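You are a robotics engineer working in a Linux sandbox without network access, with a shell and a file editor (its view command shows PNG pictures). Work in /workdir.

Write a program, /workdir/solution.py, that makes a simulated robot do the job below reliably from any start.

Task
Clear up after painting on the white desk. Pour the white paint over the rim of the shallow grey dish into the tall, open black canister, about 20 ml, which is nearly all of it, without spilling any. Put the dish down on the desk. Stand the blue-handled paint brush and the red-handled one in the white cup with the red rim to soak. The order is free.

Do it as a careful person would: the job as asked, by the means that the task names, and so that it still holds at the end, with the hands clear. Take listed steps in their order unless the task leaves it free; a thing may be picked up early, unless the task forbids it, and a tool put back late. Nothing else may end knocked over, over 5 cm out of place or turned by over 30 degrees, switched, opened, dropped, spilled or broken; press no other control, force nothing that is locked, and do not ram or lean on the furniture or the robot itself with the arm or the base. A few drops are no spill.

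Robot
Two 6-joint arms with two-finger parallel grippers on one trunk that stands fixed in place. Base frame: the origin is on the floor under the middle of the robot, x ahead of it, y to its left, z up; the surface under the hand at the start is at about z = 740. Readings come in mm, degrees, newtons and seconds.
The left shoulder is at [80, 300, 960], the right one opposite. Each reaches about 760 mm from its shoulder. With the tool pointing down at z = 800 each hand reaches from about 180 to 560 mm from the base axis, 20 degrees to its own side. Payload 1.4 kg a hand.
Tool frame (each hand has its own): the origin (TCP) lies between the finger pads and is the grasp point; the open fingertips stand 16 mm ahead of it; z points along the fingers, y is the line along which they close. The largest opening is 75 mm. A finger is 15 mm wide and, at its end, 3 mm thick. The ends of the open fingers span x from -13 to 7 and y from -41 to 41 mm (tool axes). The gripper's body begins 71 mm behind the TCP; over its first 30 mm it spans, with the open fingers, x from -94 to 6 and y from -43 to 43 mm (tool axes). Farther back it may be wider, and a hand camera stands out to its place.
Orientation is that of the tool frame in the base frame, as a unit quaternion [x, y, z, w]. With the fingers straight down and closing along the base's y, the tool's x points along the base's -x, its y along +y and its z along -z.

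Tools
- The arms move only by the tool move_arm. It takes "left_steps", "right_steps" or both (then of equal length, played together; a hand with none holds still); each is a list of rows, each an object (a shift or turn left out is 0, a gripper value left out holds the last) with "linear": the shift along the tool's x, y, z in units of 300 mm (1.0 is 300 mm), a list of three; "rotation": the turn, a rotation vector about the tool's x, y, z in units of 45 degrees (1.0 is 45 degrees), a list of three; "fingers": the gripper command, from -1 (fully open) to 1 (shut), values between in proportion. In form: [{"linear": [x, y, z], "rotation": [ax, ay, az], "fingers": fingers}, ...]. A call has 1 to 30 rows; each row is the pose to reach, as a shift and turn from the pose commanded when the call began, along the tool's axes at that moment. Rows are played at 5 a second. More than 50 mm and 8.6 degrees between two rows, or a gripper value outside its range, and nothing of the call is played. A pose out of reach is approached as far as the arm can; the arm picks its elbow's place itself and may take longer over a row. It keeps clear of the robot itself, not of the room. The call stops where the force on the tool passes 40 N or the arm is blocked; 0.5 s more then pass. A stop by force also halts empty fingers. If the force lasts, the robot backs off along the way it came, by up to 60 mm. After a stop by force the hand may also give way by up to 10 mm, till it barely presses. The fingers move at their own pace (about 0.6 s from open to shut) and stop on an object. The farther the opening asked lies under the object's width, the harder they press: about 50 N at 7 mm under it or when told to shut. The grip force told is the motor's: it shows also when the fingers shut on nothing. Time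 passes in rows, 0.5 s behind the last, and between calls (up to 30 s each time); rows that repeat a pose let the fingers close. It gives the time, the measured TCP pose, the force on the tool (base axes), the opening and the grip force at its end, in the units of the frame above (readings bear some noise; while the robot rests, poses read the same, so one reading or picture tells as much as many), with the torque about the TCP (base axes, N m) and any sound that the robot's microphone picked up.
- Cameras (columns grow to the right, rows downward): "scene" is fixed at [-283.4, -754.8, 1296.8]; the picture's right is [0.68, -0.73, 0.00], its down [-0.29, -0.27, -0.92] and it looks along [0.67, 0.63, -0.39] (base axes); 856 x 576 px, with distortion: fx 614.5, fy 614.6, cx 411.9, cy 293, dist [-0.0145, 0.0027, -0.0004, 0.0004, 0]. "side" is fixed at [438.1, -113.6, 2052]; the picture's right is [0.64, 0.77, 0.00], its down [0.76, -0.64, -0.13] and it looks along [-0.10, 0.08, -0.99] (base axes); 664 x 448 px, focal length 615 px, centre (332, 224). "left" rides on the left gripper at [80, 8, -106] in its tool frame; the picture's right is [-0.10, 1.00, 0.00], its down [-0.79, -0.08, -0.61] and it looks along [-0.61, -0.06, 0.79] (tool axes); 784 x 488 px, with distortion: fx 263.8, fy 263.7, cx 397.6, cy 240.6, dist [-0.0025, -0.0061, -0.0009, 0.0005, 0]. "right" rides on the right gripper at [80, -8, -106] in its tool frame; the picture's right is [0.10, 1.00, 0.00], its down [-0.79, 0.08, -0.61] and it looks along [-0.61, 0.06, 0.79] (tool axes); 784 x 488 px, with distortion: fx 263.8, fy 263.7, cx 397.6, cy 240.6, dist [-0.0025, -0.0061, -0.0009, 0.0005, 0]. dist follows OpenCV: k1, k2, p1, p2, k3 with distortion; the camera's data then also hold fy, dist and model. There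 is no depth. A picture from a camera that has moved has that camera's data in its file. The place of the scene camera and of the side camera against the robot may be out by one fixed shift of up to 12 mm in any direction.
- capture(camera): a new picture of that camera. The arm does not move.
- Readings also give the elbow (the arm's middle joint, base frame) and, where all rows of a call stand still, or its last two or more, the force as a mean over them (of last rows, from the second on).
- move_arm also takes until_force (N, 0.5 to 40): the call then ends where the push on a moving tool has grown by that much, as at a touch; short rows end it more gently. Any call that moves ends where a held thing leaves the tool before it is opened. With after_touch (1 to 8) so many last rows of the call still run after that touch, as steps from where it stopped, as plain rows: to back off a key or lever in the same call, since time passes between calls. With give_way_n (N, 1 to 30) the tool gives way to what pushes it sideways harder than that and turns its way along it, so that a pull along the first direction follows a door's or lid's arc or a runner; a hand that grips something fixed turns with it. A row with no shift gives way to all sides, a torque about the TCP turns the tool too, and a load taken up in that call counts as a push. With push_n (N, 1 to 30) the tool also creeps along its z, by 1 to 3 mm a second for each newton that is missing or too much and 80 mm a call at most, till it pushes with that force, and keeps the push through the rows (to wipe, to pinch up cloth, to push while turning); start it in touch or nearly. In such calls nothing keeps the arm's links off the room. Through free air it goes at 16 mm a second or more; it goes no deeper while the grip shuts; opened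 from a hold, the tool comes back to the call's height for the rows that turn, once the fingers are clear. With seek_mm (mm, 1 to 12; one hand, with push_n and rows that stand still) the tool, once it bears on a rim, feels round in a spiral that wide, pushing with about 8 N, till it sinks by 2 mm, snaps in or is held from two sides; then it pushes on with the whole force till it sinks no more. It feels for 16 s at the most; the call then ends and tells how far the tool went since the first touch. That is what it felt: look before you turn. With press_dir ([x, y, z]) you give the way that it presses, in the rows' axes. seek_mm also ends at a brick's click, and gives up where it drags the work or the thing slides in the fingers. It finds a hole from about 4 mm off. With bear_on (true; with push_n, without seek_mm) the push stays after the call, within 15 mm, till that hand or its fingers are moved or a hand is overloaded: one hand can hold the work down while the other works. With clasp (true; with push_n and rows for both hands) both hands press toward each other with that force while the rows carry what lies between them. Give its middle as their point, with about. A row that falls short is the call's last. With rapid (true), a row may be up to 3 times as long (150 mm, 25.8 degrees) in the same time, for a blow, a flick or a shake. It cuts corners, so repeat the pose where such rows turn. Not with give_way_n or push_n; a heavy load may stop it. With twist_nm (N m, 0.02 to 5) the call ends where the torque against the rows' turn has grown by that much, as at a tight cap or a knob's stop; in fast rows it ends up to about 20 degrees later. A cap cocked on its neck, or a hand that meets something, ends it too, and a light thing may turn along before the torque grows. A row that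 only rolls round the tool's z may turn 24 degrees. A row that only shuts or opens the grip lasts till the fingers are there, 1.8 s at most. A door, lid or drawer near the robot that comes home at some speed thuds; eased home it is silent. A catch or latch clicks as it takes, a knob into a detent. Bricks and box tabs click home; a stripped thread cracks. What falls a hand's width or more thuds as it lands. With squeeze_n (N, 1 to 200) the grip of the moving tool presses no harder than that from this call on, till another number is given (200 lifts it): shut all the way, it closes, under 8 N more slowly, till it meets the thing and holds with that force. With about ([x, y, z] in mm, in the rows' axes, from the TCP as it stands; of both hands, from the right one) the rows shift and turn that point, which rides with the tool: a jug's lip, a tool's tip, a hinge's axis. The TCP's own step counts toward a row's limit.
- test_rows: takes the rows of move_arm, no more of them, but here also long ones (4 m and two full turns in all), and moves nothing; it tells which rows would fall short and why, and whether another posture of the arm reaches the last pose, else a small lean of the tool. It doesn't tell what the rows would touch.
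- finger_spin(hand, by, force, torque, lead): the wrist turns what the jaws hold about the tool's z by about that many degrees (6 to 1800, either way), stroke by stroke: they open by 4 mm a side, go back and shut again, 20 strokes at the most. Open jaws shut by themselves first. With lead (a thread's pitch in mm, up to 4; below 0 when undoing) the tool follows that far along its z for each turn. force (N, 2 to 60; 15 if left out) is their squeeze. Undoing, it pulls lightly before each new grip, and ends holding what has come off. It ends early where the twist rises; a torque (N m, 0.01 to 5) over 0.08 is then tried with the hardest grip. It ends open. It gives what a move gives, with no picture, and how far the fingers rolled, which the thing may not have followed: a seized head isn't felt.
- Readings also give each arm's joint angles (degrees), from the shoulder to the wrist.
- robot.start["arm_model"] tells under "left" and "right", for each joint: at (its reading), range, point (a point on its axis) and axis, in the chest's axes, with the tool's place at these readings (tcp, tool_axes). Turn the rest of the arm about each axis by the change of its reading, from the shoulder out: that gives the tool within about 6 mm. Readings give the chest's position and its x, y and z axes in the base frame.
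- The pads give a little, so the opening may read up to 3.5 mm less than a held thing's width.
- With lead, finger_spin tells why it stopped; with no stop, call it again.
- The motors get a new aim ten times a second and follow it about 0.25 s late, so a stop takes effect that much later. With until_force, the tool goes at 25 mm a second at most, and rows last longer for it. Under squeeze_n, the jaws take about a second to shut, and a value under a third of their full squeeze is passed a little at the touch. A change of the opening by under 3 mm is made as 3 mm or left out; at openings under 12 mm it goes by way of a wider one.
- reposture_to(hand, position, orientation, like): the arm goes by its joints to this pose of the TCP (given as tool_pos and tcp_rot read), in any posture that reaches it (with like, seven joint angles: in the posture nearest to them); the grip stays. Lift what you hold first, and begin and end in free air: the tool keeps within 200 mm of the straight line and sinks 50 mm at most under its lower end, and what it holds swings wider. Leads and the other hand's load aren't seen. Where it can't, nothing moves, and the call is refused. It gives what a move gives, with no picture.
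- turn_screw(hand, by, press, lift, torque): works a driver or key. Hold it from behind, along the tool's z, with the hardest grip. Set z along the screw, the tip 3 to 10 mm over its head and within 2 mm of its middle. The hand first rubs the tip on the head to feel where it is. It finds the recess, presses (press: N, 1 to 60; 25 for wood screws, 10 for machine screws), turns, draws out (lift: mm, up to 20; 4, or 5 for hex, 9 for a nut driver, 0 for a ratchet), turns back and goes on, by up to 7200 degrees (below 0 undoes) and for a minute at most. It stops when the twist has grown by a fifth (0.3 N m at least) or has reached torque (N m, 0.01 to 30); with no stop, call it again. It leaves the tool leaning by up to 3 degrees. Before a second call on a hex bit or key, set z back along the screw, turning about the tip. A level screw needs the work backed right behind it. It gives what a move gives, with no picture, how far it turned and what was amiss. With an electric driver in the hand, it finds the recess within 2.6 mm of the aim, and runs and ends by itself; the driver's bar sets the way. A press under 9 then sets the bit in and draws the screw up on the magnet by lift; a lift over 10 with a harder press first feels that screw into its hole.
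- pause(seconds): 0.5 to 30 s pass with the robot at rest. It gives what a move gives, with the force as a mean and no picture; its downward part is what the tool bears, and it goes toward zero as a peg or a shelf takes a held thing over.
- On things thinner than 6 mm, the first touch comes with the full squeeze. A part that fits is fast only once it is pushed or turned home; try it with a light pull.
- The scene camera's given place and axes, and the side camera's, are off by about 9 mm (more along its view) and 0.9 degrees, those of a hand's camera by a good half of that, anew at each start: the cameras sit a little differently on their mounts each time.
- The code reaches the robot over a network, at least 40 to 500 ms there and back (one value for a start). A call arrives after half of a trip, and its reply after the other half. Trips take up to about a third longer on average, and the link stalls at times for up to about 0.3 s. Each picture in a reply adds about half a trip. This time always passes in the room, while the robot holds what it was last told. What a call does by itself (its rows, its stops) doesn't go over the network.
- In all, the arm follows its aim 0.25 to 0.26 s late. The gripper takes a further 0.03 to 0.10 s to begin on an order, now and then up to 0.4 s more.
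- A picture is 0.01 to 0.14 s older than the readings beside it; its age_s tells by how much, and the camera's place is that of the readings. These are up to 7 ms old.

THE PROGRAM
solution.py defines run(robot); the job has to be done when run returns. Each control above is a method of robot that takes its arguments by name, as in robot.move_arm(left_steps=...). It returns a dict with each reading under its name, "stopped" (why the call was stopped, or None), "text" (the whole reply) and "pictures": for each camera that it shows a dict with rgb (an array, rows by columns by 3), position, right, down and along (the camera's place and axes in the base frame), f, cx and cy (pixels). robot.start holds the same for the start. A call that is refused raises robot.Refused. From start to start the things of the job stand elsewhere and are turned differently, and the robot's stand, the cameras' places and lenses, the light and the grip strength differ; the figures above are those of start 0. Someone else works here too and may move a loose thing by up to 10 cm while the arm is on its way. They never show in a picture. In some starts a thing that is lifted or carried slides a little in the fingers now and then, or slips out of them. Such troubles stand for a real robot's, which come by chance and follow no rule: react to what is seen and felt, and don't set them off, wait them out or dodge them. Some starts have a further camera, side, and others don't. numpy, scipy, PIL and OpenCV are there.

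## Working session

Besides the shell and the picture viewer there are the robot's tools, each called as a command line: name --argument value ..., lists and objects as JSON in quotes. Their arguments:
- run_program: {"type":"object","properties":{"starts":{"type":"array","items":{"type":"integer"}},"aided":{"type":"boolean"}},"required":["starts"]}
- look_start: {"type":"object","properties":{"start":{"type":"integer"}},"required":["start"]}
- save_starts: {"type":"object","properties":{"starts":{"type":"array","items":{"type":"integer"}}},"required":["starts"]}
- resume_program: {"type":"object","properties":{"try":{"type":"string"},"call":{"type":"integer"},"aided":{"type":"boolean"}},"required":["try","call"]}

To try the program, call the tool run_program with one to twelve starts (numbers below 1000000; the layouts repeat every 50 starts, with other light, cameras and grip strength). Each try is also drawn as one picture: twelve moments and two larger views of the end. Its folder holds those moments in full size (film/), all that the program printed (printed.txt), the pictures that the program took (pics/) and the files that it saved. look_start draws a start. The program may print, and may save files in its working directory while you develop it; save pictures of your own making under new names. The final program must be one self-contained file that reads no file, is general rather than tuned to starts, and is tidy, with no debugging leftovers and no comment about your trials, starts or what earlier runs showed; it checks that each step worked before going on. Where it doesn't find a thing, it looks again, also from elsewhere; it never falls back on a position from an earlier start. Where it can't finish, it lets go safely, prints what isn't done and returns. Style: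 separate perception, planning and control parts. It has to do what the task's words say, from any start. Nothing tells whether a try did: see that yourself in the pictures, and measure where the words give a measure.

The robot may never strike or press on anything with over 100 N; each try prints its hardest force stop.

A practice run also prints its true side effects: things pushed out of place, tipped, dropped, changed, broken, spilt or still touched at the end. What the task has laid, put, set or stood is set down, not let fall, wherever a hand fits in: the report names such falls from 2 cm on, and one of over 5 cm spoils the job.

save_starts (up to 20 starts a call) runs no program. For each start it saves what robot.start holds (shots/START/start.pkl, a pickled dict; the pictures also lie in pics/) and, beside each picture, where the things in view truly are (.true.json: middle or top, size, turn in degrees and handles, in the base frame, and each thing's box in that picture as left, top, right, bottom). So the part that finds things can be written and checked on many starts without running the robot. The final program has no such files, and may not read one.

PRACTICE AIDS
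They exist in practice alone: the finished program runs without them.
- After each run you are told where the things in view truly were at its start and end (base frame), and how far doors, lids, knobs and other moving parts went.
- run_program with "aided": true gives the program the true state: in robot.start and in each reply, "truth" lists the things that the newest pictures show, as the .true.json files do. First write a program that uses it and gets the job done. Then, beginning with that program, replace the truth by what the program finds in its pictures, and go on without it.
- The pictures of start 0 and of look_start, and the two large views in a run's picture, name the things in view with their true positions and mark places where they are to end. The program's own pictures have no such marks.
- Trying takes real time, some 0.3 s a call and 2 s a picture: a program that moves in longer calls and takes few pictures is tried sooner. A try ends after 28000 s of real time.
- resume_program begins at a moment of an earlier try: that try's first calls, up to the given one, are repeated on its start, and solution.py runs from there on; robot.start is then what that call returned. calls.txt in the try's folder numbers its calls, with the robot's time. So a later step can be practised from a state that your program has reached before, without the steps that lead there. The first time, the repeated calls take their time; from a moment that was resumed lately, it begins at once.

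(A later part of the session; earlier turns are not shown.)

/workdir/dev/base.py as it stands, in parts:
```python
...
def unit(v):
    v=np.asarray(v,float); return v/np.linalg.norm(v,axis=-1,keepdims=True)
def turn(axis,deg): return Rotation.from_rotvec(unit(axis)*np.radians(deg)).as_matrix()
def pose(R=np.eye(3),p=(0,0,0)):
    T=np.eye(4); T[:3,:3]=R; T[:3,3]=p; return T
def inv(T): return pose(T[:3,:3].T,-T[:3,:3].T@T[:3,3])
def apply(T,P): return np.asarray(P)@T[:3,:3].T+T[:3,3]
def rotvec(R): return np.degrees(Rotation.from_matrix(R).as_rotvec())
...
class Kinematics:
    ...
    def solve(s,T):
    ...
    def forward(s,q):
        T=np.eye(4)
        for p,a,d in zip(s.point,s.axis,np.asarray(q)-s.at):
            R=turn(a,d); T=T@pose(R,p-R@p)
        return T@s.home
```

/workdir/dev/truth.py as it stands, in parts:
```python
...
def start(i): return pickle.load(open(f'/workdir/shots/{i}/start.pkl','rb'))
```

View /workdir/view/a.png

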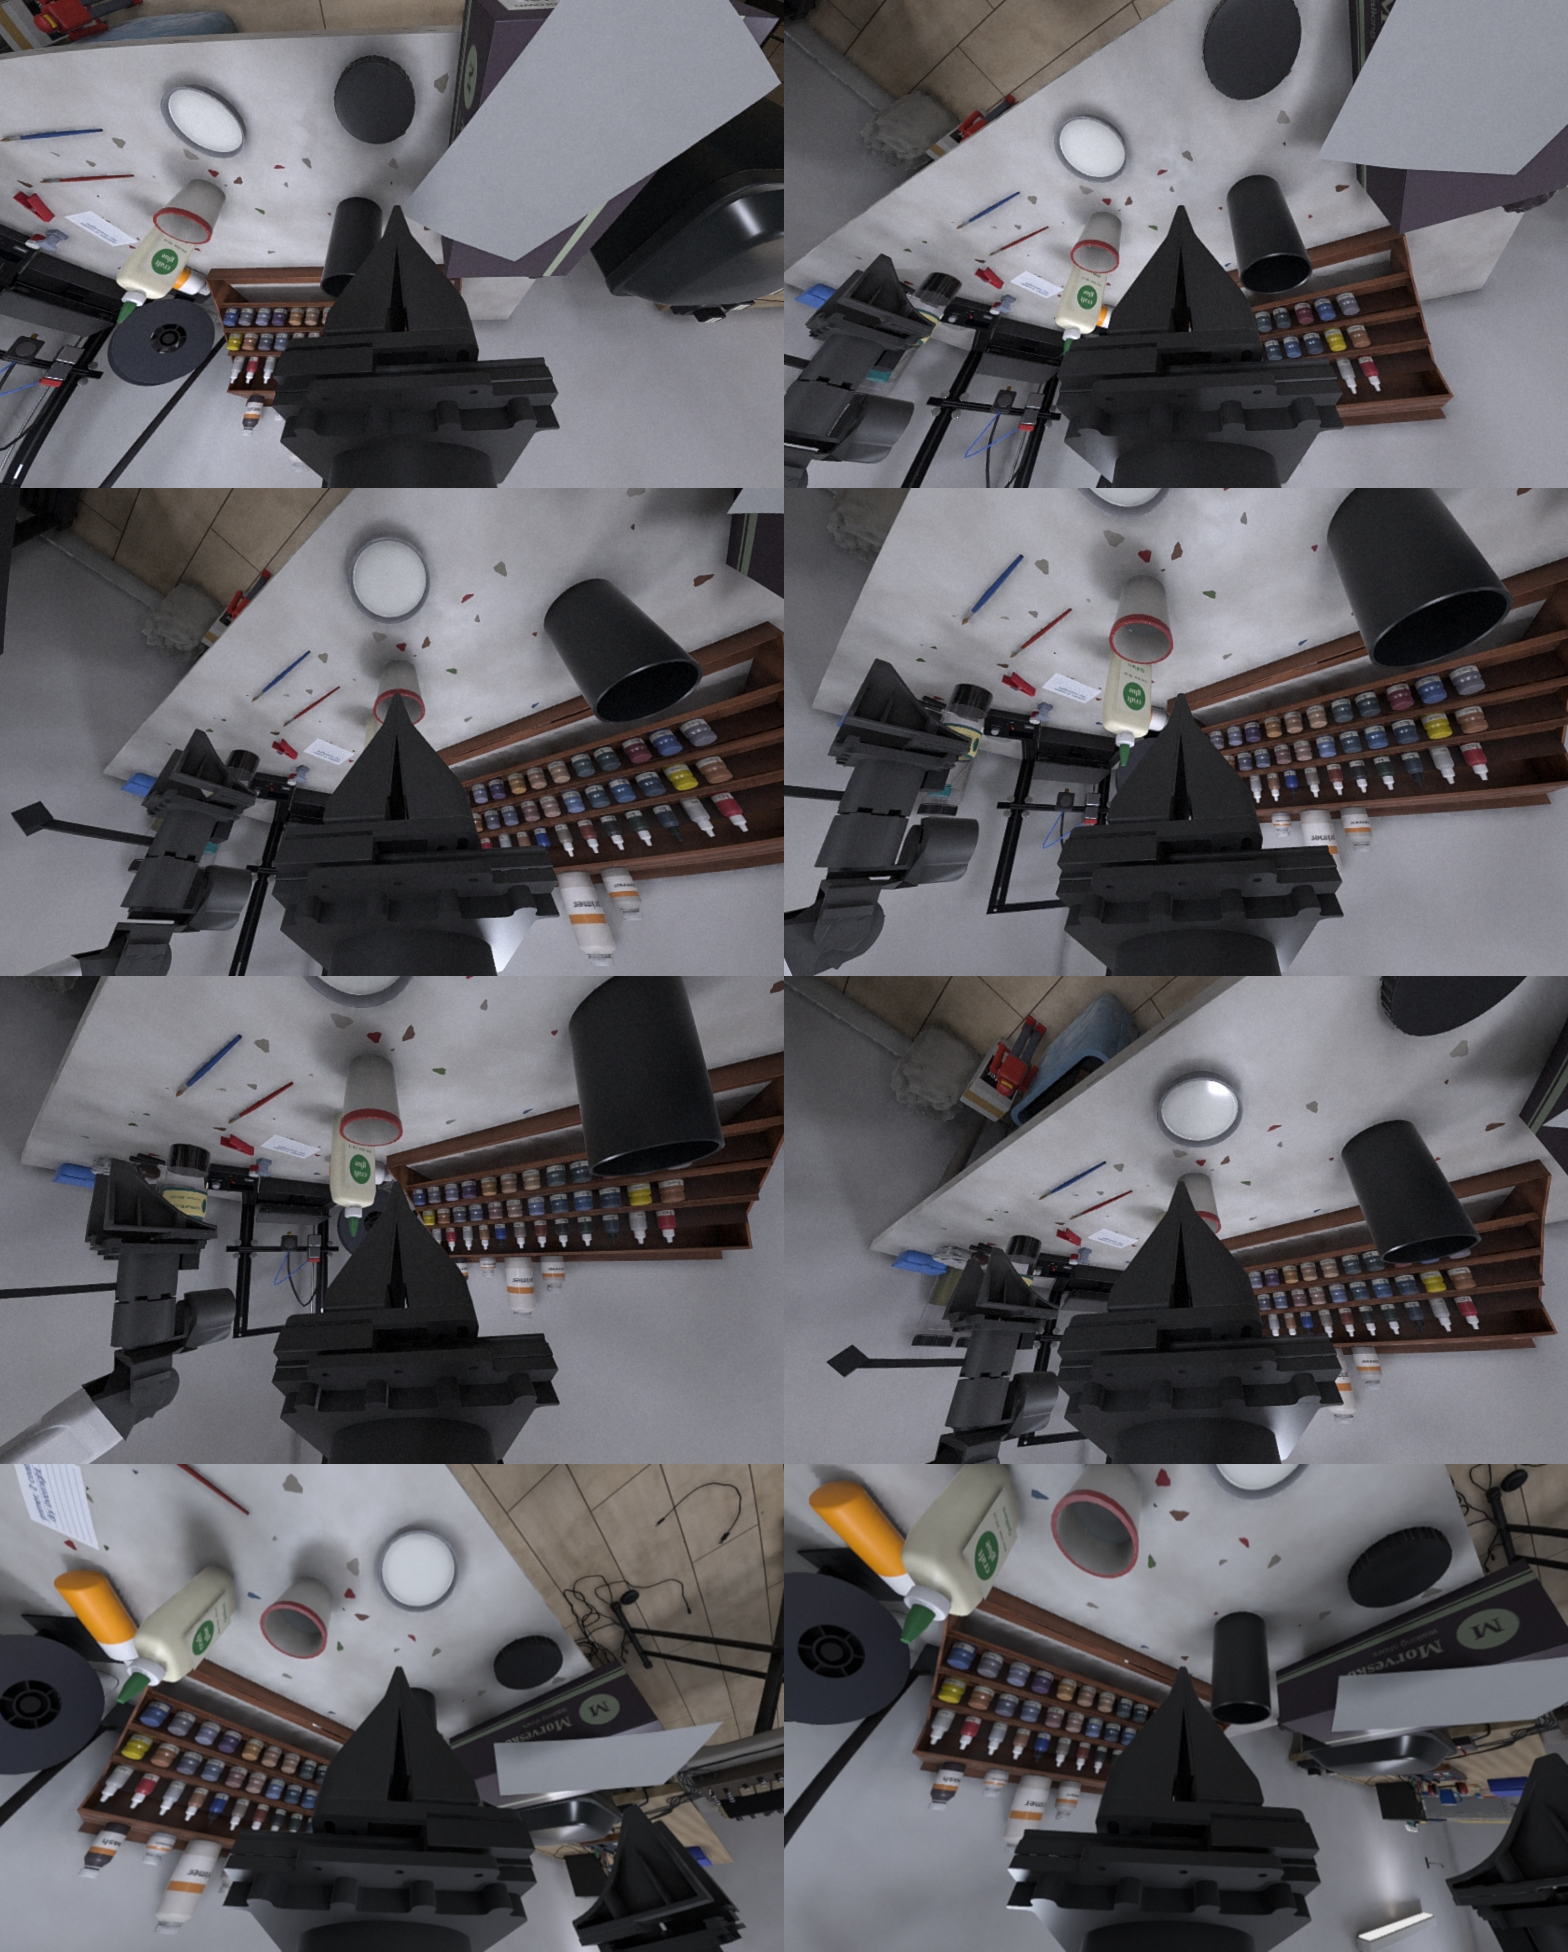

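```bash
cd /workdir; cat > dev/cam.py <<'E'
from base import *
class Cam:
    def __init__(s,pic):
        s.rgb=pic['rgb']
        u,_,vt=np.linalg.svd(np.array([pic['right'],pic['down'],pic['along']],float).T)
        s.T=pose(u@vt,pic['position'])
        s.K=np.array([[pic['f'],0,pic['cx']],[0,pic.get('fy',pic['f']),pic['cy']],[0,0,1.]])
        s.dist=np.array(pic.get('dist',np.zeros(5)),float)
    def norm(s,uv): return cv2.undistortPoints(np.asarray(uv,float).reshape(-1,1,2),s.K,s.dist).reshape(-1,2)
    def project(s,P,T=None):
        c=apply(inv(s.T if T is None else T),P); x,y=c[...,0]/c[...,2],c[...,1]/c[...,2]
        k1,k2,p1,p2,k3=s.dist; r2=np.minimum(x*x+y*y,4); g=1+r2*(k1+r2*(k2+r2*k3))
        return np.stack([s.K[0,0]*(x*g+2*p1*x*y+p2*(r2+2*x*x))+s.K[0,2],s.K[1,1]*(y*g+p1*(r2+2*y*y)+2*p2*x*y)+s.K[1,2]],-1)
def read_pose(r,h): return pose(Rotation.from_quat(r[h+'_tcp_rot']).as_matrix(),r[h+'_tool_pos'])
E
cat > dev/ba.py <<'E'
import sys,pickle; sys.path.insert(0,'/workdir/dev')
from cam import *; from truth import *
import scipy.sparse as sp, scipy.sparse.linalg as spl
np.set_printoptions(suppress=True,linewidth=170,precision=1)
def run(folder):
    d=pickle.load(open(folder+'/data.pkl','rb'))
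    cams=[Cam(r['pic']) for r in d]
    sift=cv2.SIFT_create(nfeatures=3000,contrastThreshold=0.012,enable_precise_upscale=True)
    F=[]
    for c,r in zip(cams,d):
        g=cv2.cvtColor(c.rgb,cv2.COLOR_RGB2GRAY); m=np.full(g.shape,255,np.uint8)
        w=r[r['hand']+'_width']
        poly=[(397,190),(300,300),(215,370),(215,488),(580,488),(580,350),(490,300)] if w<5 else [(320,170),(160,340),(240,488),(570,488),(630,340),(470,170)]
        cv2.fillPoly(m,[np.array(poly)],0)
        k,de=sift.detectAndCompute(g,m); de=np.sqrt(de/de.sum(1,keepdims=True))
        F.append((c.norm([p.pt for p in k]),de))
    par={}
    def fnd(a):
        while par.setdefault(a,a)!=a: a=par[a]
        return a
    for i in range(len(d)):
        for j in range(i):
            S=F[i][1]@F[j][1].T; b=S.argmax(1); s=-np.partition(-S,1,axis=1)[:,:2]
            ok=(np.sqrt(np.maximum(2-2*s[:,0],0))<0.8*np.sqrt(2-2*s[:,1]))&(S.argmax(0)[b]==np.arange(len(b)))
            a=np.flatnonzero(ok); b=b[ok]
            if len(a)<25: continue
            E,m=cv2.findEssentialMat(F[i][0][a],F[j][0][b],np.eye(3),cv2.RANSAC,0.999,1/264)
            m=m.ravel()>0
            if m.sum()<20: continue
            for x,y in zip(a[m],b[m]): par[fnd((i,x))]=fnd((j,y))
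    tr={}
    for k in list(par): tr.setdefault(fnd(k),[]).append(k)
    tr=[t for t in tr.values() if len(t)>=3 and len({i for i,_ in t})==len(t)]
    Ts=[c.T.copy() for c in cams]
    def tri(t):
        A=np.zeros((3,3)); b=np.zeros(3)
        for i,x in t:
            v=unit(Ts[i][:3,:3]@np.r_[F[i][0][x],1]); M=np.eye(3)-np.outer(v,v); A+=M; b+=M@Ts[i][:3,3]
        return np.linalg.solve(A+1e-9*np.eye(3),b),np.linalg.eigvalsh(A)[0]
    for rnd,(gate,sc) in enumerate([(60,10),(15,3),(4,1),(2,.5)]):
        P=[];obs=[]
        for t in tr:
            p,e=tri(t)
            if e<0.02: continue
            o=[]
            for i,x in t:
                c=apply(inv(Ts[i]),p)
                if c[2]>60 and np.linalg.norm(c[:2]/c[2]-F[i][0][x])*264<gate: o.append((i,len(P),*F[i][0][x]))
            if len(o)>=3: obs+=o; P.append(p)
        P=np.array(P); obs=np.array(obs); ci=obs[:,0].astype(int); pi=obs[:,1].astype(int); n=len(Ts)
        for it in range(12):
            A=np.array(Ts); R=A[ci,:3,:3]; v=P[pi]-A[ci,:3,3]; c=np.einsum('nji,nj->ni',R,v)
            r=(c[:,:2]/c[:,2:]-obs[:,2:])*264; w=1/np.sqrt(1+(r**2).sum(1)/sc**2)
            Jc=np.zeros((len(c),2,3)); Jc[:,0,0]=Jc[:,1,1]=1; Jc[:,:,2]=-c[:,:2]/c[:,2:]; Jc*=(264*w/c[:,2])[:,None,None]
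            Jp=np.einsum('nab,ncb->nac',Jc,R); Jr=np.cross(Jp,v[:,None,:])
            vals=np.concatenate([Jr,-Jp,Jp],2); cols=np.concatenate([ci[:,None]*6+np.arange(6),6*n+pi[:,None]*3+np.arange(3)],1)
            J=sp.csr_matrix((vals.ravel(),(np.repeat(np.arange(2*len(c)),9),np.repeat(cols,2,0).ravel())),shape=(2*len(c),6*n+3*len(P)))
            pw=np.r_[np.tile([10,10,10,.02,.02,.02],n),np.zeros(3*len(P))]
            pr=np.r_[np.concatenate([np.r_[np.radians(rotvec(T[:3,:3]@k.T[:3,:3].T)),T[:3,3]-k.T[:3,3]] for T,k in zip(Ts,cams)]),np.zeros(3*len(P))]
            H=J.T@J+sp.diags(pw**2+1e-5); dx=-spl.spsolve(H.tocsc(),J.T@(r*w[:,None]).ravel()+pw**2*pr)
            for i in range(n): Ts[i]=pose(Rotation.from_rotvec(dx[6*i:6*i+3]).as_matrix()@Ts[i][:3,:3],Ts[i][:3,3]+dx[6*i+3:6*i+6])
            P=P+dx[6*n:].reshape(-1,3)
    print(folder,len(P),np.median(np.linalg.norm(r,axis=1)),np.bincount(ci,minlength=n))
    pickle.dump((Ts,P,np.bincount(ci,minlength=n)),open(folder+'/ba.pkl','wb'))
for f in sys.argv[1:]: run(f)
E
time python3 dev/ba.py runs/005_start{1,2,3,4}
python3 - <<'E'
import sys,pickle; sys.path.insert(0,'/workdir/dev')
from cam import *
np.set_printoptions(suppress=True,linewidth=170,precision=1)
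f='runs/005_start2'
d=pickle.load(open(f+'/data.pkl','rb')); Ts,P,n=pickle.load(open(f+'/ba.pkl','rb'))
for r,T,k in zip(d,Ts,n):
    c=Cam(r['pic']); tool=read_pose(r,r['hand']); mount=inv(tool)@c.T; E=inv(tool)@T@inv(mount)
    print(r['hand'][0],k,np.array(r[r['hand']+'_joint angles'])[[0,1,3,4,5,6]],'toolframe',E[:3,3],rotvec(E[:3,:3]),'world',tool[:3,:3]@E[:3,3],tool[:3,:3]@rotvec(E[:3,:3]))
E
```

```text
runs/005_start1 775 0.2721492972462891 [ 89 113 127 166 196 194  71 248 120 186 183 218 191 212  54  35  58 157 222 188  41 194 158 167 224 144 184 223]
runs/005_start2 666 0.25224677673951285 [ 25  69  77 108 138 175  42 144  99 136 125 148 116 136  44  48  74 157 227 165  37 165 180 160 220 181 216 245]
runs/005_start3 459 0.25990790158634663 [ 21  58  66  85 114 116  26 123  76 121 102 118  89 120  26  10  23  87 146 110  14 127 102 101 129  94 118 134]
runs/005_start4 535 0.2584484762740442 [ 16  31  48  67  98 113  32 102  56  96  71 108  80 107  24  42  94 133 193 116  16 167 170 137 210 178 174 205]
l 25 [-0.4 26.7 93.3 60.  90.  -0.3] toolframe [ -6.6   3.4 -10.3] [-0.3 -0.5 -1.6] world [ 6.6  3.4 10.3] [ 0.3 -0.5  1.6]
l 69 [-0.3  7.2 89.8 68.6 90.1 -0.1] toolframe [-6.7  1.4 -8.5] [ 0.  -0.2 -1.1] world [4.3 1.4 9.9] [-0.3 -0.2  1.1]
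l 77 [-0.3  7.2 89.9 68.5 90.1 -0.1] toolframe [-6.6  1.2 -8.5] [ 0.  -0.2 -1.1] world [4.3 1.2 9.8] [-0.3 -0.2  1.1]
l 108 [16.9 25.5 67.5 76.9 88.7 -7.6] toolframe [-2.4  1.5 -6.5] [-0.6  0.3 -1.3] world [1.8 0.8 6.8] [0.4 0.1 1.4]
l 138 [32.4 33.5 54.8 76.5 89.  -2.6] toolframe [ 1.1  0.1 -3.4] [-0.6  0.9 -1. ] world [-1.5  1.2  3. ] [0.8 0.5 1.1]
l 175 [ 32.5  35.6  51.6  82.2 100.5  46.3] toolframe [-0.4 -0.3 -3.3] [-0.8  0.2 -1. ] world [-0.4 -0.4  3.3] [0.4 0.3 1.1]
l 42 [ 32.6  35.9  50.8  82.6  79.4 -45.9] toolframe [ 1.9 -1.3 -2.7] [-0.1  1.2 -1.2] world [-1.7  2.3  2.1] [1.2 0.5 1.2]
l 144 [28.1 32.9 60.4 57.3 88.6 -2.2] toolframe [ 1.1 -3.6 -3.2] [-0.   0.9 -0.3] world [-4.  -1.8  2.3] [0.3 0.9 0.3]
l 99 [33.6 40.1 55.3 80.  90.   3.6] toolframe [ 0.3  2.2 -2.7] [-0.9  0.7 -1.4] world [0.7 2.2 2.6] [1.1 0.2 1.5]
l 136 [ 42.   31.1  64.3  68.9 116.7   4. ] toolframe [ 2.5 -2.1 -0.7] [-0.5  0.4 -0.7] world [-3.2 -0.3 -1. ] [ 0.2 -0.1  0.9]
l 125 [23.  27.9 68.1 65.1 64.6  1.6] toolframe [ 0.7 -0.6 -4.6] [-0.7  1.3 -1. ] world [-1.4  2.1  4. ] [1.1 1.3 0.5]
l 148 [ 31.3  10.2 107.1  18.5  90.9   1.5] toolframe [ 2.7  1.5 -3.4] [ 0.3  1.  -0.4] world [-3.   3.5  0.6] [0.1 1.1 0. ]
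l 116 [ 38.9   9.7 104.5  41.2  93.5   7.9] toolframe [ 4.1  3.9 -1.8] [-0.4  0.9 -0.6] world [-1.9  5.6 -0.1] [0.5 0.7 0.8]
l 136 [32.7 32.8 56.4 75.3 89.6 -2.4] toolframe [ 1.2 -2.1 -2.7] [-0.6  0.9 -0.7] world [-2.8 -0.6  2.3] [0.8 0.5 0.9]
r 44 [-0.1 26.7 93.3 59.8 89.7 -0.3] toolframe [ 1.3  0.7 10. ] [-0.3  0.6  0.5] world [ -1.3   0.8 -10. ] [ 0.3  0.6 -0.5]
r 48 [ 0.   7.5 89.4 68.9 89.8 -0.1] toolframe [ 7.9 -2.7  8. ] [0.1 0.7 0.9] world [-5.7 -2.7 -9.7] [ 0.2  0.7 -0.9]
r 74 [ 0.1  7.2 89.6 68.5 90.  -0.1] toolframe [ 8.  -2.6  7.9] [0.1 0.8 1. ] world [-5.7 -2.6 -9.7] [ 0.2  0.8 -1. ]
r 157 [27.1 33.2 55.7 80.6 90.5  2.5] toolframe [ 1.3 -2.8  5. ] [1.  0.2 0.6] world [ 0.8 -2.7 -5.1] [-0.9 -0.2 -0.8]
r 227 [40.3 43.1 38.8 82.7 91.4  5. ] toolframe [-0.4 -4.   4.1] [1.6 0.2 0.5] world [ 3.5 -2.4 -3.8] [-1.2 -0.6 -0.9]
r 165 [ 41.4  38.7  50.   81.1 105.5  54.7] toolframe [-4.6 -4.4  6.4] [ 1.2 -0.7  0.5] world [ 5.  -6.  -4.5] [-1.2 -0.4 -0.8]
r 37 [ 39.9  37.6  49.3  79.6  79.4 -38.7] toolframe [1.8 0.8 5. ] [1.5 1.  0.2] world [-0.8 -0.2 -5.3] [-1.2 -1.1 -0.6]
r 165 [36.  42.5 43.2 64.3 92.6  4.8] toolframe [ 1.6 -3.3  3. ] [1.6 0.3 0.3] world [ 1.8 -2.8 -3.4] [-1.2 -0.4 -1. ]
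r 180 [41.  42.8 51.7 81.4 91.1 10.8] toolframe [-4.3 -3.7  5.4] [ 1.4 -0.   0.6] world [ 5.9 -0.9 -5.1] [-1.2 -0.7 -0.7]
r 160 [31.7 37.7 55.  66.1 67.5 10.2] toolframe [-0.6 -5.3  4.9] [ 1.5 -0.3  0.3] world [ 3.3 -1.6 -6.2] [-1.2 -0.6 -0.8]
r 220 [ 49.3  43.4  41.8  81.4 118.8  11.5] toolframe [-1.1 -2.4  4.3] [1.8 0.5 0.3] world [ 4.  -2.  -2.3] [-1.4 -0.7 -1.1]
r 181 [40.8 20.1 95.  21.4 98.   7.6] toolframe [ 2.2 -3.   4.9] [ 2.   0.4 -0. ] world [ 3.1 -1.7 -5. ] [-1.4 -0.3 -1.4]
r 216 [47.4 20.6 89.6 45.3 97.6 15.7] toolframe [-1.8 -3.8  6.2] [ 2.  -0.1  0.3] world [ 5.6 -1.2 -4.8] [-1.4 -0.9 -1.2]
r 245 [40.4 42.7 39.6 82.3 91.6  5.3] toolframe [-0.3 -2.1  3.8] [1.6 0.2 0.3] world [ 2.2 -1.  -3.6] [-1.3 -0.7 -0.7]
real	3m9.910s
user	5m4.778s
sys	0m1.817s
```

```bash
cd /workdir; cat > dev/errfit.py <<'E'
import sys,pickle; sys.path.insert(0,'/workdir/dev')
from cam import *; from truth import *
np.set_printoptions(suppress=True,linewidth=170,precision=2)
for st in (1,2,3,4):
    f=f'runs/005_start{st}'
    d=pickle.load(open(f+'/data.pkl','rb')); Ts,P,n=pickle.load(open(f+'/ba.pkl','rb')); s=start(st)
    K={h:Kinematics(s['arm_model'][h],np.array(s['chest position'])) for h in('left','right')}
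    recs=[]
    for r,T,k in zip(d,Ts,n):
        h=r['hand']; tool=read_pose(r,h); q,_,pts=K[h].solve(tool[None]); q=q[0]; pts=pts[0]
        S,E,Kn,W=pts; com=apply(tool,[-44,0,-110])
        ax=[];M=np.eye(4)
        for p,a,dq in zip(K[h].point,K[h].axis,q-K[h].at):
            ax.append((apply(M,p),M[:3,:3]@a)); R=turn(a,dq); M=M@pose(R,p-R@p)
        masses=[(1,(S+E)/2,1.0),(2,(E+Kn)/2,1.0),(3,(Kn+W)/2,.5),(5,com,1.0)]
        tq=np.array([sum(m*np.cross(c-ax[j][0],[0,0,-9.81e-3])@ax[j][1] for (l,c,m) in masses if l>=j) for j in range(6)])
        recs.append((h,q,inv(tool)@Cam(r['pic']).T,T,k,tq))
    for mode in ('off','off+sag'):
        def res(x,detail=False):
            G=pose(Rotation.from_rotvec(np.radians(x[:3])).as_matrix(),x[3:6]); out=[]
            for h,q,mount,T,k,tq in recs:
                y=x[7:25] if h=='left' else x[25:43]
                dq=y[:6]+(y[12:]*tq if mode!='off' else 0)
                C=K[h].forward(q+dq)@mount@pose(Rotation.from_rotvec(np.radians(y[6:9])).as_matrix(),y[9:12])
                c0=np.array([500,0,900]); A=T.copy(); A[:3,3]=(A[:3,3]-c0)*(1+x[6]/100); A=G@A; A[:3,3]+=c0
                E=inv(C)@A; out.append(np.r_[E[:3,3],rotvec(E[:3,:3])*5]*(min(1,k/100) if not detail else k>50))
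            if detail: return np.array(out)
            pr=np.tile([3]*6+[.5]*3+[4]*3+[.5]*6,2)
            return np.r_[np.ravel(out),x[7:]/pr*.7]
        x=least_squares(res,np.zeros(43),loss='soft_l1').x
        r=res(x,True); print(st,mode,'rms',np.sqrt((r**2).mean(0))/[1,1,1,5,5,5],'gauge',x[:7])
        for y in (x[7:25],x[25:]): print('    dq',y[:6],'mount',y[6:12],'sag',y[12:])
E
time python3 dev/errfit.py
```

```text
1 off rms [0.63 0.51 0.51 0.14 0.12 0.1 ] gauge [ 1.27  0.43  0.16  1.28  4.67 -1.14  0.09]
    dq [ 0.21  0.83  0.1  -1.15  1.58  2.17] mount [  0.5    0.51   0.13   3.53   9.9  -10.13] sag [-0. -0.  0. -0. -0.  0.]
    dq [-0.34  1.21 -0.04 -0.75 -1.19  2.25] mount [-0.03 -0.17  0.07 -3.48  1.69 -2.1 ] sag [0. 0. 0. 0. 0. 0.]
1 off+sag rms [0.6  0.42 0.46 0.06 0.11 0.08] gauge [ 1.3   0.44  0.18  0.72  4.95 -1.3   0.  ]
    dq [ 0.23  0.26 -0.57 -1.13  1.58  2.18] mount [ 0.49  0.54  0.14  3.41  9.24 -9.42] sag [-0.    0.06  0.12  0.35  0.39  0.  ]
    dq [-0.29  0.59 -0.52 -0.8  -1.23  2.28] mount [-0.07 -0.2   0.05 -3.41  1.08 -1.31] sag [0.   0.05 0.09 0.36 0.36 0.  ]
2 off rms [0.71 0.49 0.43 0.09 0.1  0.11] gauge [-1.46  1.73  1.02 -5.22 -4.22 -2.6  -0.7 ]
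    dq [-0.06  0.65  0.22  0.3  -1.43  2.35] mount [ 0.37  0.18  0.06  0.14  4.66 -3.17] sag [-0.  0.  0. -0.  0. -0.]
    dq [-0.17  0.73  0.06  1.58  1.2  -0.64] mount [ 0.18 -0.01 -0.06  0.24  4.63  3.35] sag [0. 0. 0. 0. 0. 0.]
2 off+sag rms [0.68 0.43 0.32 0.06 0.09 0.09] gauge [-1.47  1.73  1.02 -5.97 -4.36 -1.73 -0.82]
    dq [-0.01  0.14 -0.77  0.5  -1.46  2.4 ] mount [ 0.34  0.2   0.08  0.04  4.28 -2.4 ] sag [-0.    0.04  0.16  0.22  0.6   0.  ]
    dq [-0.12  0.17 -0.59  1.7   1.19 -0.61] mount [ 0.16 -0.04 -0.07  0.24  4.28  3.96] sag [-0.    0.05  0.1   0.4   0.31  0.  ]
3 off rms [0.79 0.5  0.28 0.07 0.11 0.08] gauge [ 0.64 -2.31  2.27 12.26  9.44  0.46  0.98]
    dq [-0.12  0.53  0.46 -2.32  1.76  0.85] mount [-0.3   0.05 -0.03  0.68 -1.17 -8.06] sag [-0.  0. -0.  0. -0.  0.]
    dq [ 0.55  0.72 -0.16 -3.21 -0.48 -3.02] mount [-0.24 -0.23 -0.23 -0.56 -1.07 -5.13] sag [0. 0. 0. 0. 0. 0.]
3 off+sag rms [0.78 0.43 0.24 0.04 0.11 0.07] gauge [ 0.66 -2.29  2.28 12.34  9.6   0.49  0.97]
    dq [-0.13  0.34 -0.77 -2.2   1.71  0.85] mount [-0.3   0.09 -0.    0.7  -1.5  -7.53] sag [-0.    0.02  0.2   0.17  0.16  0.  ]
    dq [ 0.56  0.44 -1.21 -3.09 -0.52 -3.02] mount [-0.26 -0.25 -0.25 -0.61 -1.38 -4.54] sag [0.   0.03 0.16 0.14 0.39 0.  ]
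4 off rms [0.62 0.44 0.54 0.14 0.16 0.09] gauge [  1.58   5.39  -0.61  -9.14  11.08 -27.69   5.06]
    dq [-1.35  0.62  0.81  5.26 -0.88 -4.64] mount [ 0.53  0.44  0.39  1.37  3.1  -0.51] sag [ 0. -0. -0.  0.  0. -0.]
    dq [ 0.24  1.24 -0.03  3.76 -2.07 -0.89] mount [ 0.63  0.37  0.3  -1.24 -0.13  3.43] sag [0. 0. 0. 0. 0. 0.]
4 off+sag rms [0.6  0.34 0.37 0.09 0.12 0.08] gauge [  1.56   5.44  -0.62  -9.82  10.86 -26.58   4.93]
    dq [-1.3  -0.32 -2.39  5.76 -0.96 -4.61] mount [0.43 0.53 0.44 1.4  2.57 0.74] sag [ 0.    0.11  0.52  0.16  0.92 -0.  ]
    dq [ 0.26  0.8  -1.94  4.14 -2.13 -0.85] mount [ 0.57  0.3   0.25 -1.25 -0.51  4.36] sag [-0.    0.05  0.29  0.3   0.66 -0.  ]
real	0m21.944s
user	0m33.781s
sys	0m0.083s
```

```bash
cd /workdir; mkdir -p src
cat > src/10_geometry.py <<'E'
# ======================================================================================
# Geometry and kinematics (mm and degrees; poses are 4 x 4 matrices in the base frame)
# ======================================================================================

FORWARD, LEFT, UP = np.eye(3)
POINTING_DOWN = np.diag([-1.0, 1.0, -1.0])


def unit(v):
    v = np.asarray(v, float)
    return v / np.maximum(np.linalg.norm(v, axis=-1, keepdims=True), 1e-12)


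def dot(a, b):
    return (a * b).sum(-1)


def rotation(vector):
    return Rotation.from_rotvec(vector, degrees=True).as_matrix()


def rotation_vector(matrix):
    return Rotation.from_matrix(matrix).as_rotvec(degrees=True)


def turn(axis, angle):
    return rotation(unit(axis) * angle)


def pose(matrix=np.eye(3), position=(0.0, 0.0, 0.0)):
    result = np.eye(4)
    result[:3, :3], result[:3, 3] = matrix, position
    return result


def inverse(frame):
    return np.linalg.inv(frame)


def transform(frame, points):
    return np.asarray(points, float) @ frame[:3, :3].T + frame[:3, 3]


def shifted(frame, shift):
    return pose(frame[:3, :3], frame[:3, 3] + shift)


def heading(angle):
    """Level unit vector at this angle from the base's x axis."""
    a = np.radians(angle)
    return np.stack([np.cos(a), np.sin(a), np.zeros_like(a)], -1)


def bearing(vector):
    return np.degrees(np.arctan2(vector[..., 1], vector[..., 0]))


def attitude(yaw, lean, bank=0.0):
    """Tool orientation: fingers down, leaned ahead by `lean`, banked, then yawed."""
    return turn(UP, yaw) @ turn(FORWARD, bank) @ turn(LEFT, -lean) @ POINTING_DOWN


def distance_between(a, b):
    """Shift and turn between two poses."""
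    return (np.linalg.norm(a[:3, 3] - b[:3, 3]),
            np.linalg.norm(rotation_vector(a[:3, :3].T @ b[:3, :3])))


def blend(a, b, shares):
    """Poses at these shares of the straight way from a to b."""
    shares = np.asarray(shares, float)[:, None]
    result = np.tile(np.eye(4), (len(shares), 1, 1))
    result[:, :3, :3] = a[:3, :3] @ rotation(shares * rotation_vector(a[:3, :3].T @ b[:3, :3]))
    result[:, :3, 3] = a[:3, 3] + shares * (b[:3, 3] - a[:3, 3])
    return result


def densify(waypoints, step=15.0, step_angle=5.0):
    """Closely spaced poses along straight legs through the waypoints."""
    path = [np.array(waypoints[:1])]
    for a, b in zip(waypoints[:-1], waypoints[1:]):
        shift, angle = distance_between(a, b)
        count = max(1, int(np.ceil(max(shift / step, angle / step_angle))))
        path.append(blend(a, b, np.arange(1, count + 1) / count))
    return np.concatenate(path)


class Kinematics:
    """Closed-form model of one arm, with the errors of its readings.

    Angles are: base yaw, shoulder, elbow, wrist pitch, wrist yaw and roll. `errors` holds
    their six offsets, the turn and shift of the camera on its mount, and the share of SAG.
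    """

    SAG = np.array([0.0, 0.10, 0.20, 0.34, 0.40, 0.0]) / 100   # degrees per mm of lever
    HAND_CENTRE = np.array([-44.0, 0.0, -110.0])

    def __init__(self, model, chest):
        used = np.linalg.norm(model["axis"], axis=1) > 0.5
        points = np.array(model["point"])[used] + chest
        axes = unit(np.array(model["axis"])[used])
        home = pose(Rotation.from_matrix(np.array(model["tool_axes"]).T).as_matrix(),
                    np.array(model["tcp"]) + chest)
        wrist = points[5] + axes[5] * dot(points[4] - points[5], axes[5])
        self.base = np.array([points[0, 0], points[0, 1], points[1, 2]])
        self.shoulder_offset = np.linalg.norm((points[1] - points[0])[:2])
        self.links = np.linalg.norm(np.diff([*points[1:4], wrist], axis=0), axis=1)
        self.wrist_in_tool = transform(inverse(home), wrist)
        signs = np.sign([axes[0, 2], 1, 1, 1, -dot(axes[4], home[:3, 0]), dot(axes[5], home[:3, 2])])
        travel = (np.array(model["range"])[used] - np.array(model["at"])[used, None]) * signs[:, None]
        self.limits = np.sort(travel, axis=1) + self.solve(home)[0][:, None]
        self.errors = np.r_[np.zeros(12), 1.0]

    def solve(self, tool):
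        """Angles for tool poses, and by how many mm the arm could stretch further."""
        x, y, z = np.moveaxis(tool[..., :3, :3], -1, 0)
        reach = tool[..., :3, 3] + tool[..., :3, :3] @ self.wrist_in_tool - self.base
        ahead = heading(bearing(reach))
        pitch = np.arctan2(dot(z, ahead), z[..., 2]) % (2 * np.pi)
        yaw = np.arcsin(np.clip(dot(z, np.cross(UP, ahead)), -1, 1))
        unrolled = ahead * np.cos(pitch)[..., None] - UP * np.sin(pitch)[..., None]
        roll = np.arctan2(-dot(unrolled, y), dot(unrolled, x))
        upper, fore, neck = self.links
        out = dot(reach, ahead) - self.shoulder_offset - neck * np.sin(pitch)
        rise = reach[..., 2] - neck * np.cos(pitch)
        span = np.hypot(out, rise)
        elbow = np.arccos(np.clip((span**2 - upper**2 - fore**2) / (2 * upper * fore), -1, 1))
        shoulder = np.arctan2(out, rise) - np.arctan2(fore * np.sin(elbow), upper + fore * np.cos(elbow))
        angles = [np.radians(bearing(reach)), shoulder, elbow, pitch - shoulder - elbow, yaw, roll]
        return np.degrees(np.stack(angles, -1)), upper + fore - span

    def forward(self, angles):
        """Tool poses, and the places of shoulder, elbow, wrist pitch joint and wrist."""
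        ahead = heading(angles[..., 0])
        across = np.cross(UP, ahead)
        a = np.radians(angles)[..., None]
        joints = [self.base + ahead * self.shoulder_offset]
        pitch = 0.0
        for index, length in enumerate(self.links):
            pitch = pitch + a[..., index + 1, :]
            along = ahead * np.sin(pitch) + UP * np.cos(pitch)
            joints.append(joints[-1] + length * along)
        z = along * np.cos(a[..., 4, :]) + across * np.sin(a[..., 4, :])
        unrolled = ahead * np.cos(pitch) - UP * np.sin(pitch)
        x = unrolled * np.cos(a[..., 5, :]) + np.cross(z, unrolled) * np.sin(a[..., 5, :])
        tool = np.tile(np.eye(4), angles.shape[:-1] + (1, 1))
        tool[..., :3, :3] = np.stack([x, np.cross(z, x), z], -1)
        tool[..., :3, 3] = joints[-1] - tool[..., :3, :3] @ self.wrist_in_tool
        return tool, np.stack(joints, -2)

    def offsets(self, angles, errors):
        """True angles less read angles: fixed offsets and the sag under the hand's weight."""
        tool, joints = self.forward(angles)
        ahead = heading(angles[..., 0])
        levers = (tool[..., :3, 3] + tool[..., :3, :3] @ self.HAND_CENTRE)[..., None, :] - joints
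        along = unit(joints[..., 3, :] - joints[..., 2, :])
        yaw_axis = np.cross(along, np.cross(UP, ahead))
        torques = np.zeros(angles.shape)
        torques[..., 1:4] = dot(levers[..., :3, :], ahead[..., None, :])
        torques[..., 4] = dot(np.cross(levers[..., 3, :], -UP), yaw_axis)
        return errors[:6] + errors[12] * self.SAG * torques

    def true_pose(self, read, errors=None):
        angles = self.solve(read)[0]
        errors = self.errors if errors is None else errors
        return self.forward(angles + self.offsets(angles, errors))[0]

    def read_pose(self, true):
        angles = self.solve(true)[0]
        return self.forward(angles - self.offsets(angles, self.errors))[0]

    def margin(self, tool):
        """Room left at true tool poses: the least of joint travel (degrees) and stretch (mm)."""
        angles, stretch = self.solve(tool)
        angles = angles - self.errors[:6]
        travel = np.minimum(angles - self.limits[:, 0], self.limits[:, 1] - angles)
        return np.minimum(travel.min(-1), stretch)


E
cat > src/00_head.py <<'E'
import itertools
from dataclasses import dataclass

import cv2
import numpy as np
from scipy import ndimage
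from scipy.optimize import least_squares, minimize
from scipy.spatial.transform import Rotation

E
cat > dev/rec.py <<'E'

import pickle as _pickle
class _Recorder:
    def __init__(self, robot):
        self._r = robot; self.start = robot.start; self.Refused = robot.Refused
        self._f = open('rec.pkl', 'wb'); self._dump('start', {}, robot.start)
    def _dump(self, name, kw, r):
        r = dict(r); r.pop('text', None) if name != 'move_arm' or not r.get('stopped') else None
        if 'pictures' in r:
            r['pictures'] = {k: {**p, 'rgb': cv2.imencode('.png', p['rgb'])[1]} for k, p in r['pictures'].items()}
        _pickle.dump((name, kw, r), self._f); self._f.flush()
    def __getattr__(self, name):
        def call(**kw):
            r = getattr(self._r, name)(**kw); self._dump(name, kw, r); return r
        return call
_run = run
def run(robot):
    _run(_Recorder(robot))
E
cat > dev/load.py <<'E'
import pickle, cv2, glob, numpy as np
np.set_printoptions(suppress=True,linewidth=170,precision=1)
def load(folder):
    out=[]
    with open(folder+'/rec.pkl','rb') as f:
        while True:
            try: n,kw,r=pickle.load(f)
            except EOFError: break
            for p in r.get('pictures',{}).values(): p['rgb']=cv2.imdecode(p['rgb'],cv2.IMREAD_UNCHANGED)
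            out.append((n,kw,r))
    return out
def source(g,upto='99'):
    for f in sorted(glob.glob('/workdir/src/*.py')):
        if f.split('/')[-1][:2]<=upto: exec(compile(open(f).read(),f,'exec'),g)
def tile(ims,cols,name='a',scale=1):
    ims=[cv2.resize(i,None,fx=scale,fy=scale,interpolation=cv2.INTER_CUBIC if scale>1 else cv2.INTER_AREA) if scale!=1 else i for i in ims]
    ims=[np.dstack([i]*3) if i.ndim==2 else i for i in ims]
    h=max(i.shape[0] for i in ims); w=max(i.shape[1] for i in ims)
    out=np.zeros((h*-(-len(ims)//cols),w*cols,3),np.uint8)
    for k,i in enumerate(ims): out[k//cols*h:k//cols*h+i.shape[0],k%cols*w:k%cols*w+i.shape[1]]=np.clip(i,0,255)
    cv2.imwrite(f'/workdir/view/{name}.png',out[:,:,::-1])
E
cat > dev/p3.py <<'E'
SURVEY=[(380,300,1010,0,15,0),(400,170,1010,-20,15,0),(400,40,1000,15,15,0),(470,80,1000,-25,20,25),(470,60,1000,-25,45,0),(420,20,1000,-80,15,0),(450,120,1000,-25,20,-25),(330,100,1000,-30,25,0)]
def run(robot):
    cmd={h:pose(Rotation.from_quat(robot.start[h+'_tcp_rot']).as_matrix(),robot.start[h+'_tool_pos']) for h in('left','right')}
    def go(h,T,width=None):
        d=inverse(cmd[h])@T; rv=rotation_vector(d[:3,:3])
        n=int(min(29,max(1,np.ceil(1.4*max(np.linalg.norm(d[:3,3])/35,np.linalg.norm(rv)/8)))))
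        rows=[]
        for i in list(range(1,n+1))+[n]:
            t=i/n; t=t-0.4*np.sin(2*np.pi*t)/(2*np.pi)
            rows.append({'linear':list(d[:3,3]*t/300),'rotation':list(rv*t/45),**({} if width is None else {'fingers':1-2*width/75})})
        r=robot.move_arm(**{h+'_steps':rows}); cmd[h]=T
        if r['stopped']: print(r['stopped'])
    P=lambda s,x,y,z,yaw,lean,bank: pose(attitude(s*yaw,lean,s*bank),[x,s*y,z])
    for h in cmd: go(h,shifted(cmd[h],[0,0,90]))
    for h,s in(('left',1),('right',-1)):
        for p in SURVEY: go(h,P(s,*p)); robot.capture(camera=h)
        go(h,P(s,*SURVEY[0]))
    if abs(robot.start['pictures']['scene']['position'][0])<1e9 and robot.start['left_tool_pos'][2]<885.25:
        go('right',P(-1,400,90,1010,-85,40,0))
        for p,w in [((420,70,980,0,10,0),75),((420,70,980,0,10,0),0),((420,70,960,-70,10,0),20),((420,70,960,60,10,0),20),((480,90,950,0,80,0),20)]:
            go('left',P(1,*p),w); robot.capture(camera='right'); robot.capture(camera='left')
E
python3 - <<'E'
import sys; sys.path.insert(0,'dev')
from load import *; source(globals()); from truth import *
exec(open('dev/p3.py').read())
s=start(0)
for h,sg in(('left',1),('right',-1)):
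    k=Kinematics(s['arm_model'][h],np.array(s['chest position'])); print(k.limits.T)
    W=[pose(attitude(sg*yaw,lean,sg*b),[x,sg*y,z]) for x,y,z,yaw,lean,b in SURVEY]
    print(k.margin(np.array(W)),k.margin(densify(W)).min(), abs(k.forward(k.solve(np.array(W))[0])[0]-W).max())
print(k.solve(np.array(W))[0])
E
cat src/00_head.py src/10_geometry.py dev/p3.py dev/rec.py > solution.py
```

```text
[[-173.   -88.   -11.7  -74.2  -88.  -118. ]
 [ 148.   118.   161.3  101.8   88.   118. ]]
[19.7 17.6  4.9 12.  59.9 -0.7 21.1 33.8] -0.6805998296611762 2.2737367544323206e-13
[[-148.   -88.   -11.8  -74.2  -88.  -118. ]
 [ 173.   118.   161.2  101.8   88.   118. ]]
[19.7 17.5  4.9 11.9 59.9 -0.8 21.1 33.8] -0.7985364591903448 3.410605131648481e-13
[[  0.    6.5  76.4  82.1  -0.    0. ]
 [ 20.9  16.6  64.2  84.2  -0.2   0.9]
 [ 37.5  35.6  38.3  96.9 -11.8  51.5]
 [ 37.4  42.   31.9  89.8 -27.5   3.9]
 [ 31.5  14.3  79.1  41.8  -4.6   4.6]
 [ 37.8  46.2  20.  102.6  10.  -41.2]
 [ 14.9  29.2  52.8  80.7  26.8  -1.5]
 [ 37.2   0.6  86.6  68.   -3.    6.5]]
```

```bash
cd /workdir; sed -i 's/(400,40,1000,15,15,0)/(390,50,1000,15,22,0)/; s/(420,20,1000,-80,15,0)/(400,50,1000,-75,22,0)/' dev/p3.py; cat src/00_head.py src/10_geometry.py dev/p3.py dev/rec.py > solution.py
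```

```text
(no output)
```

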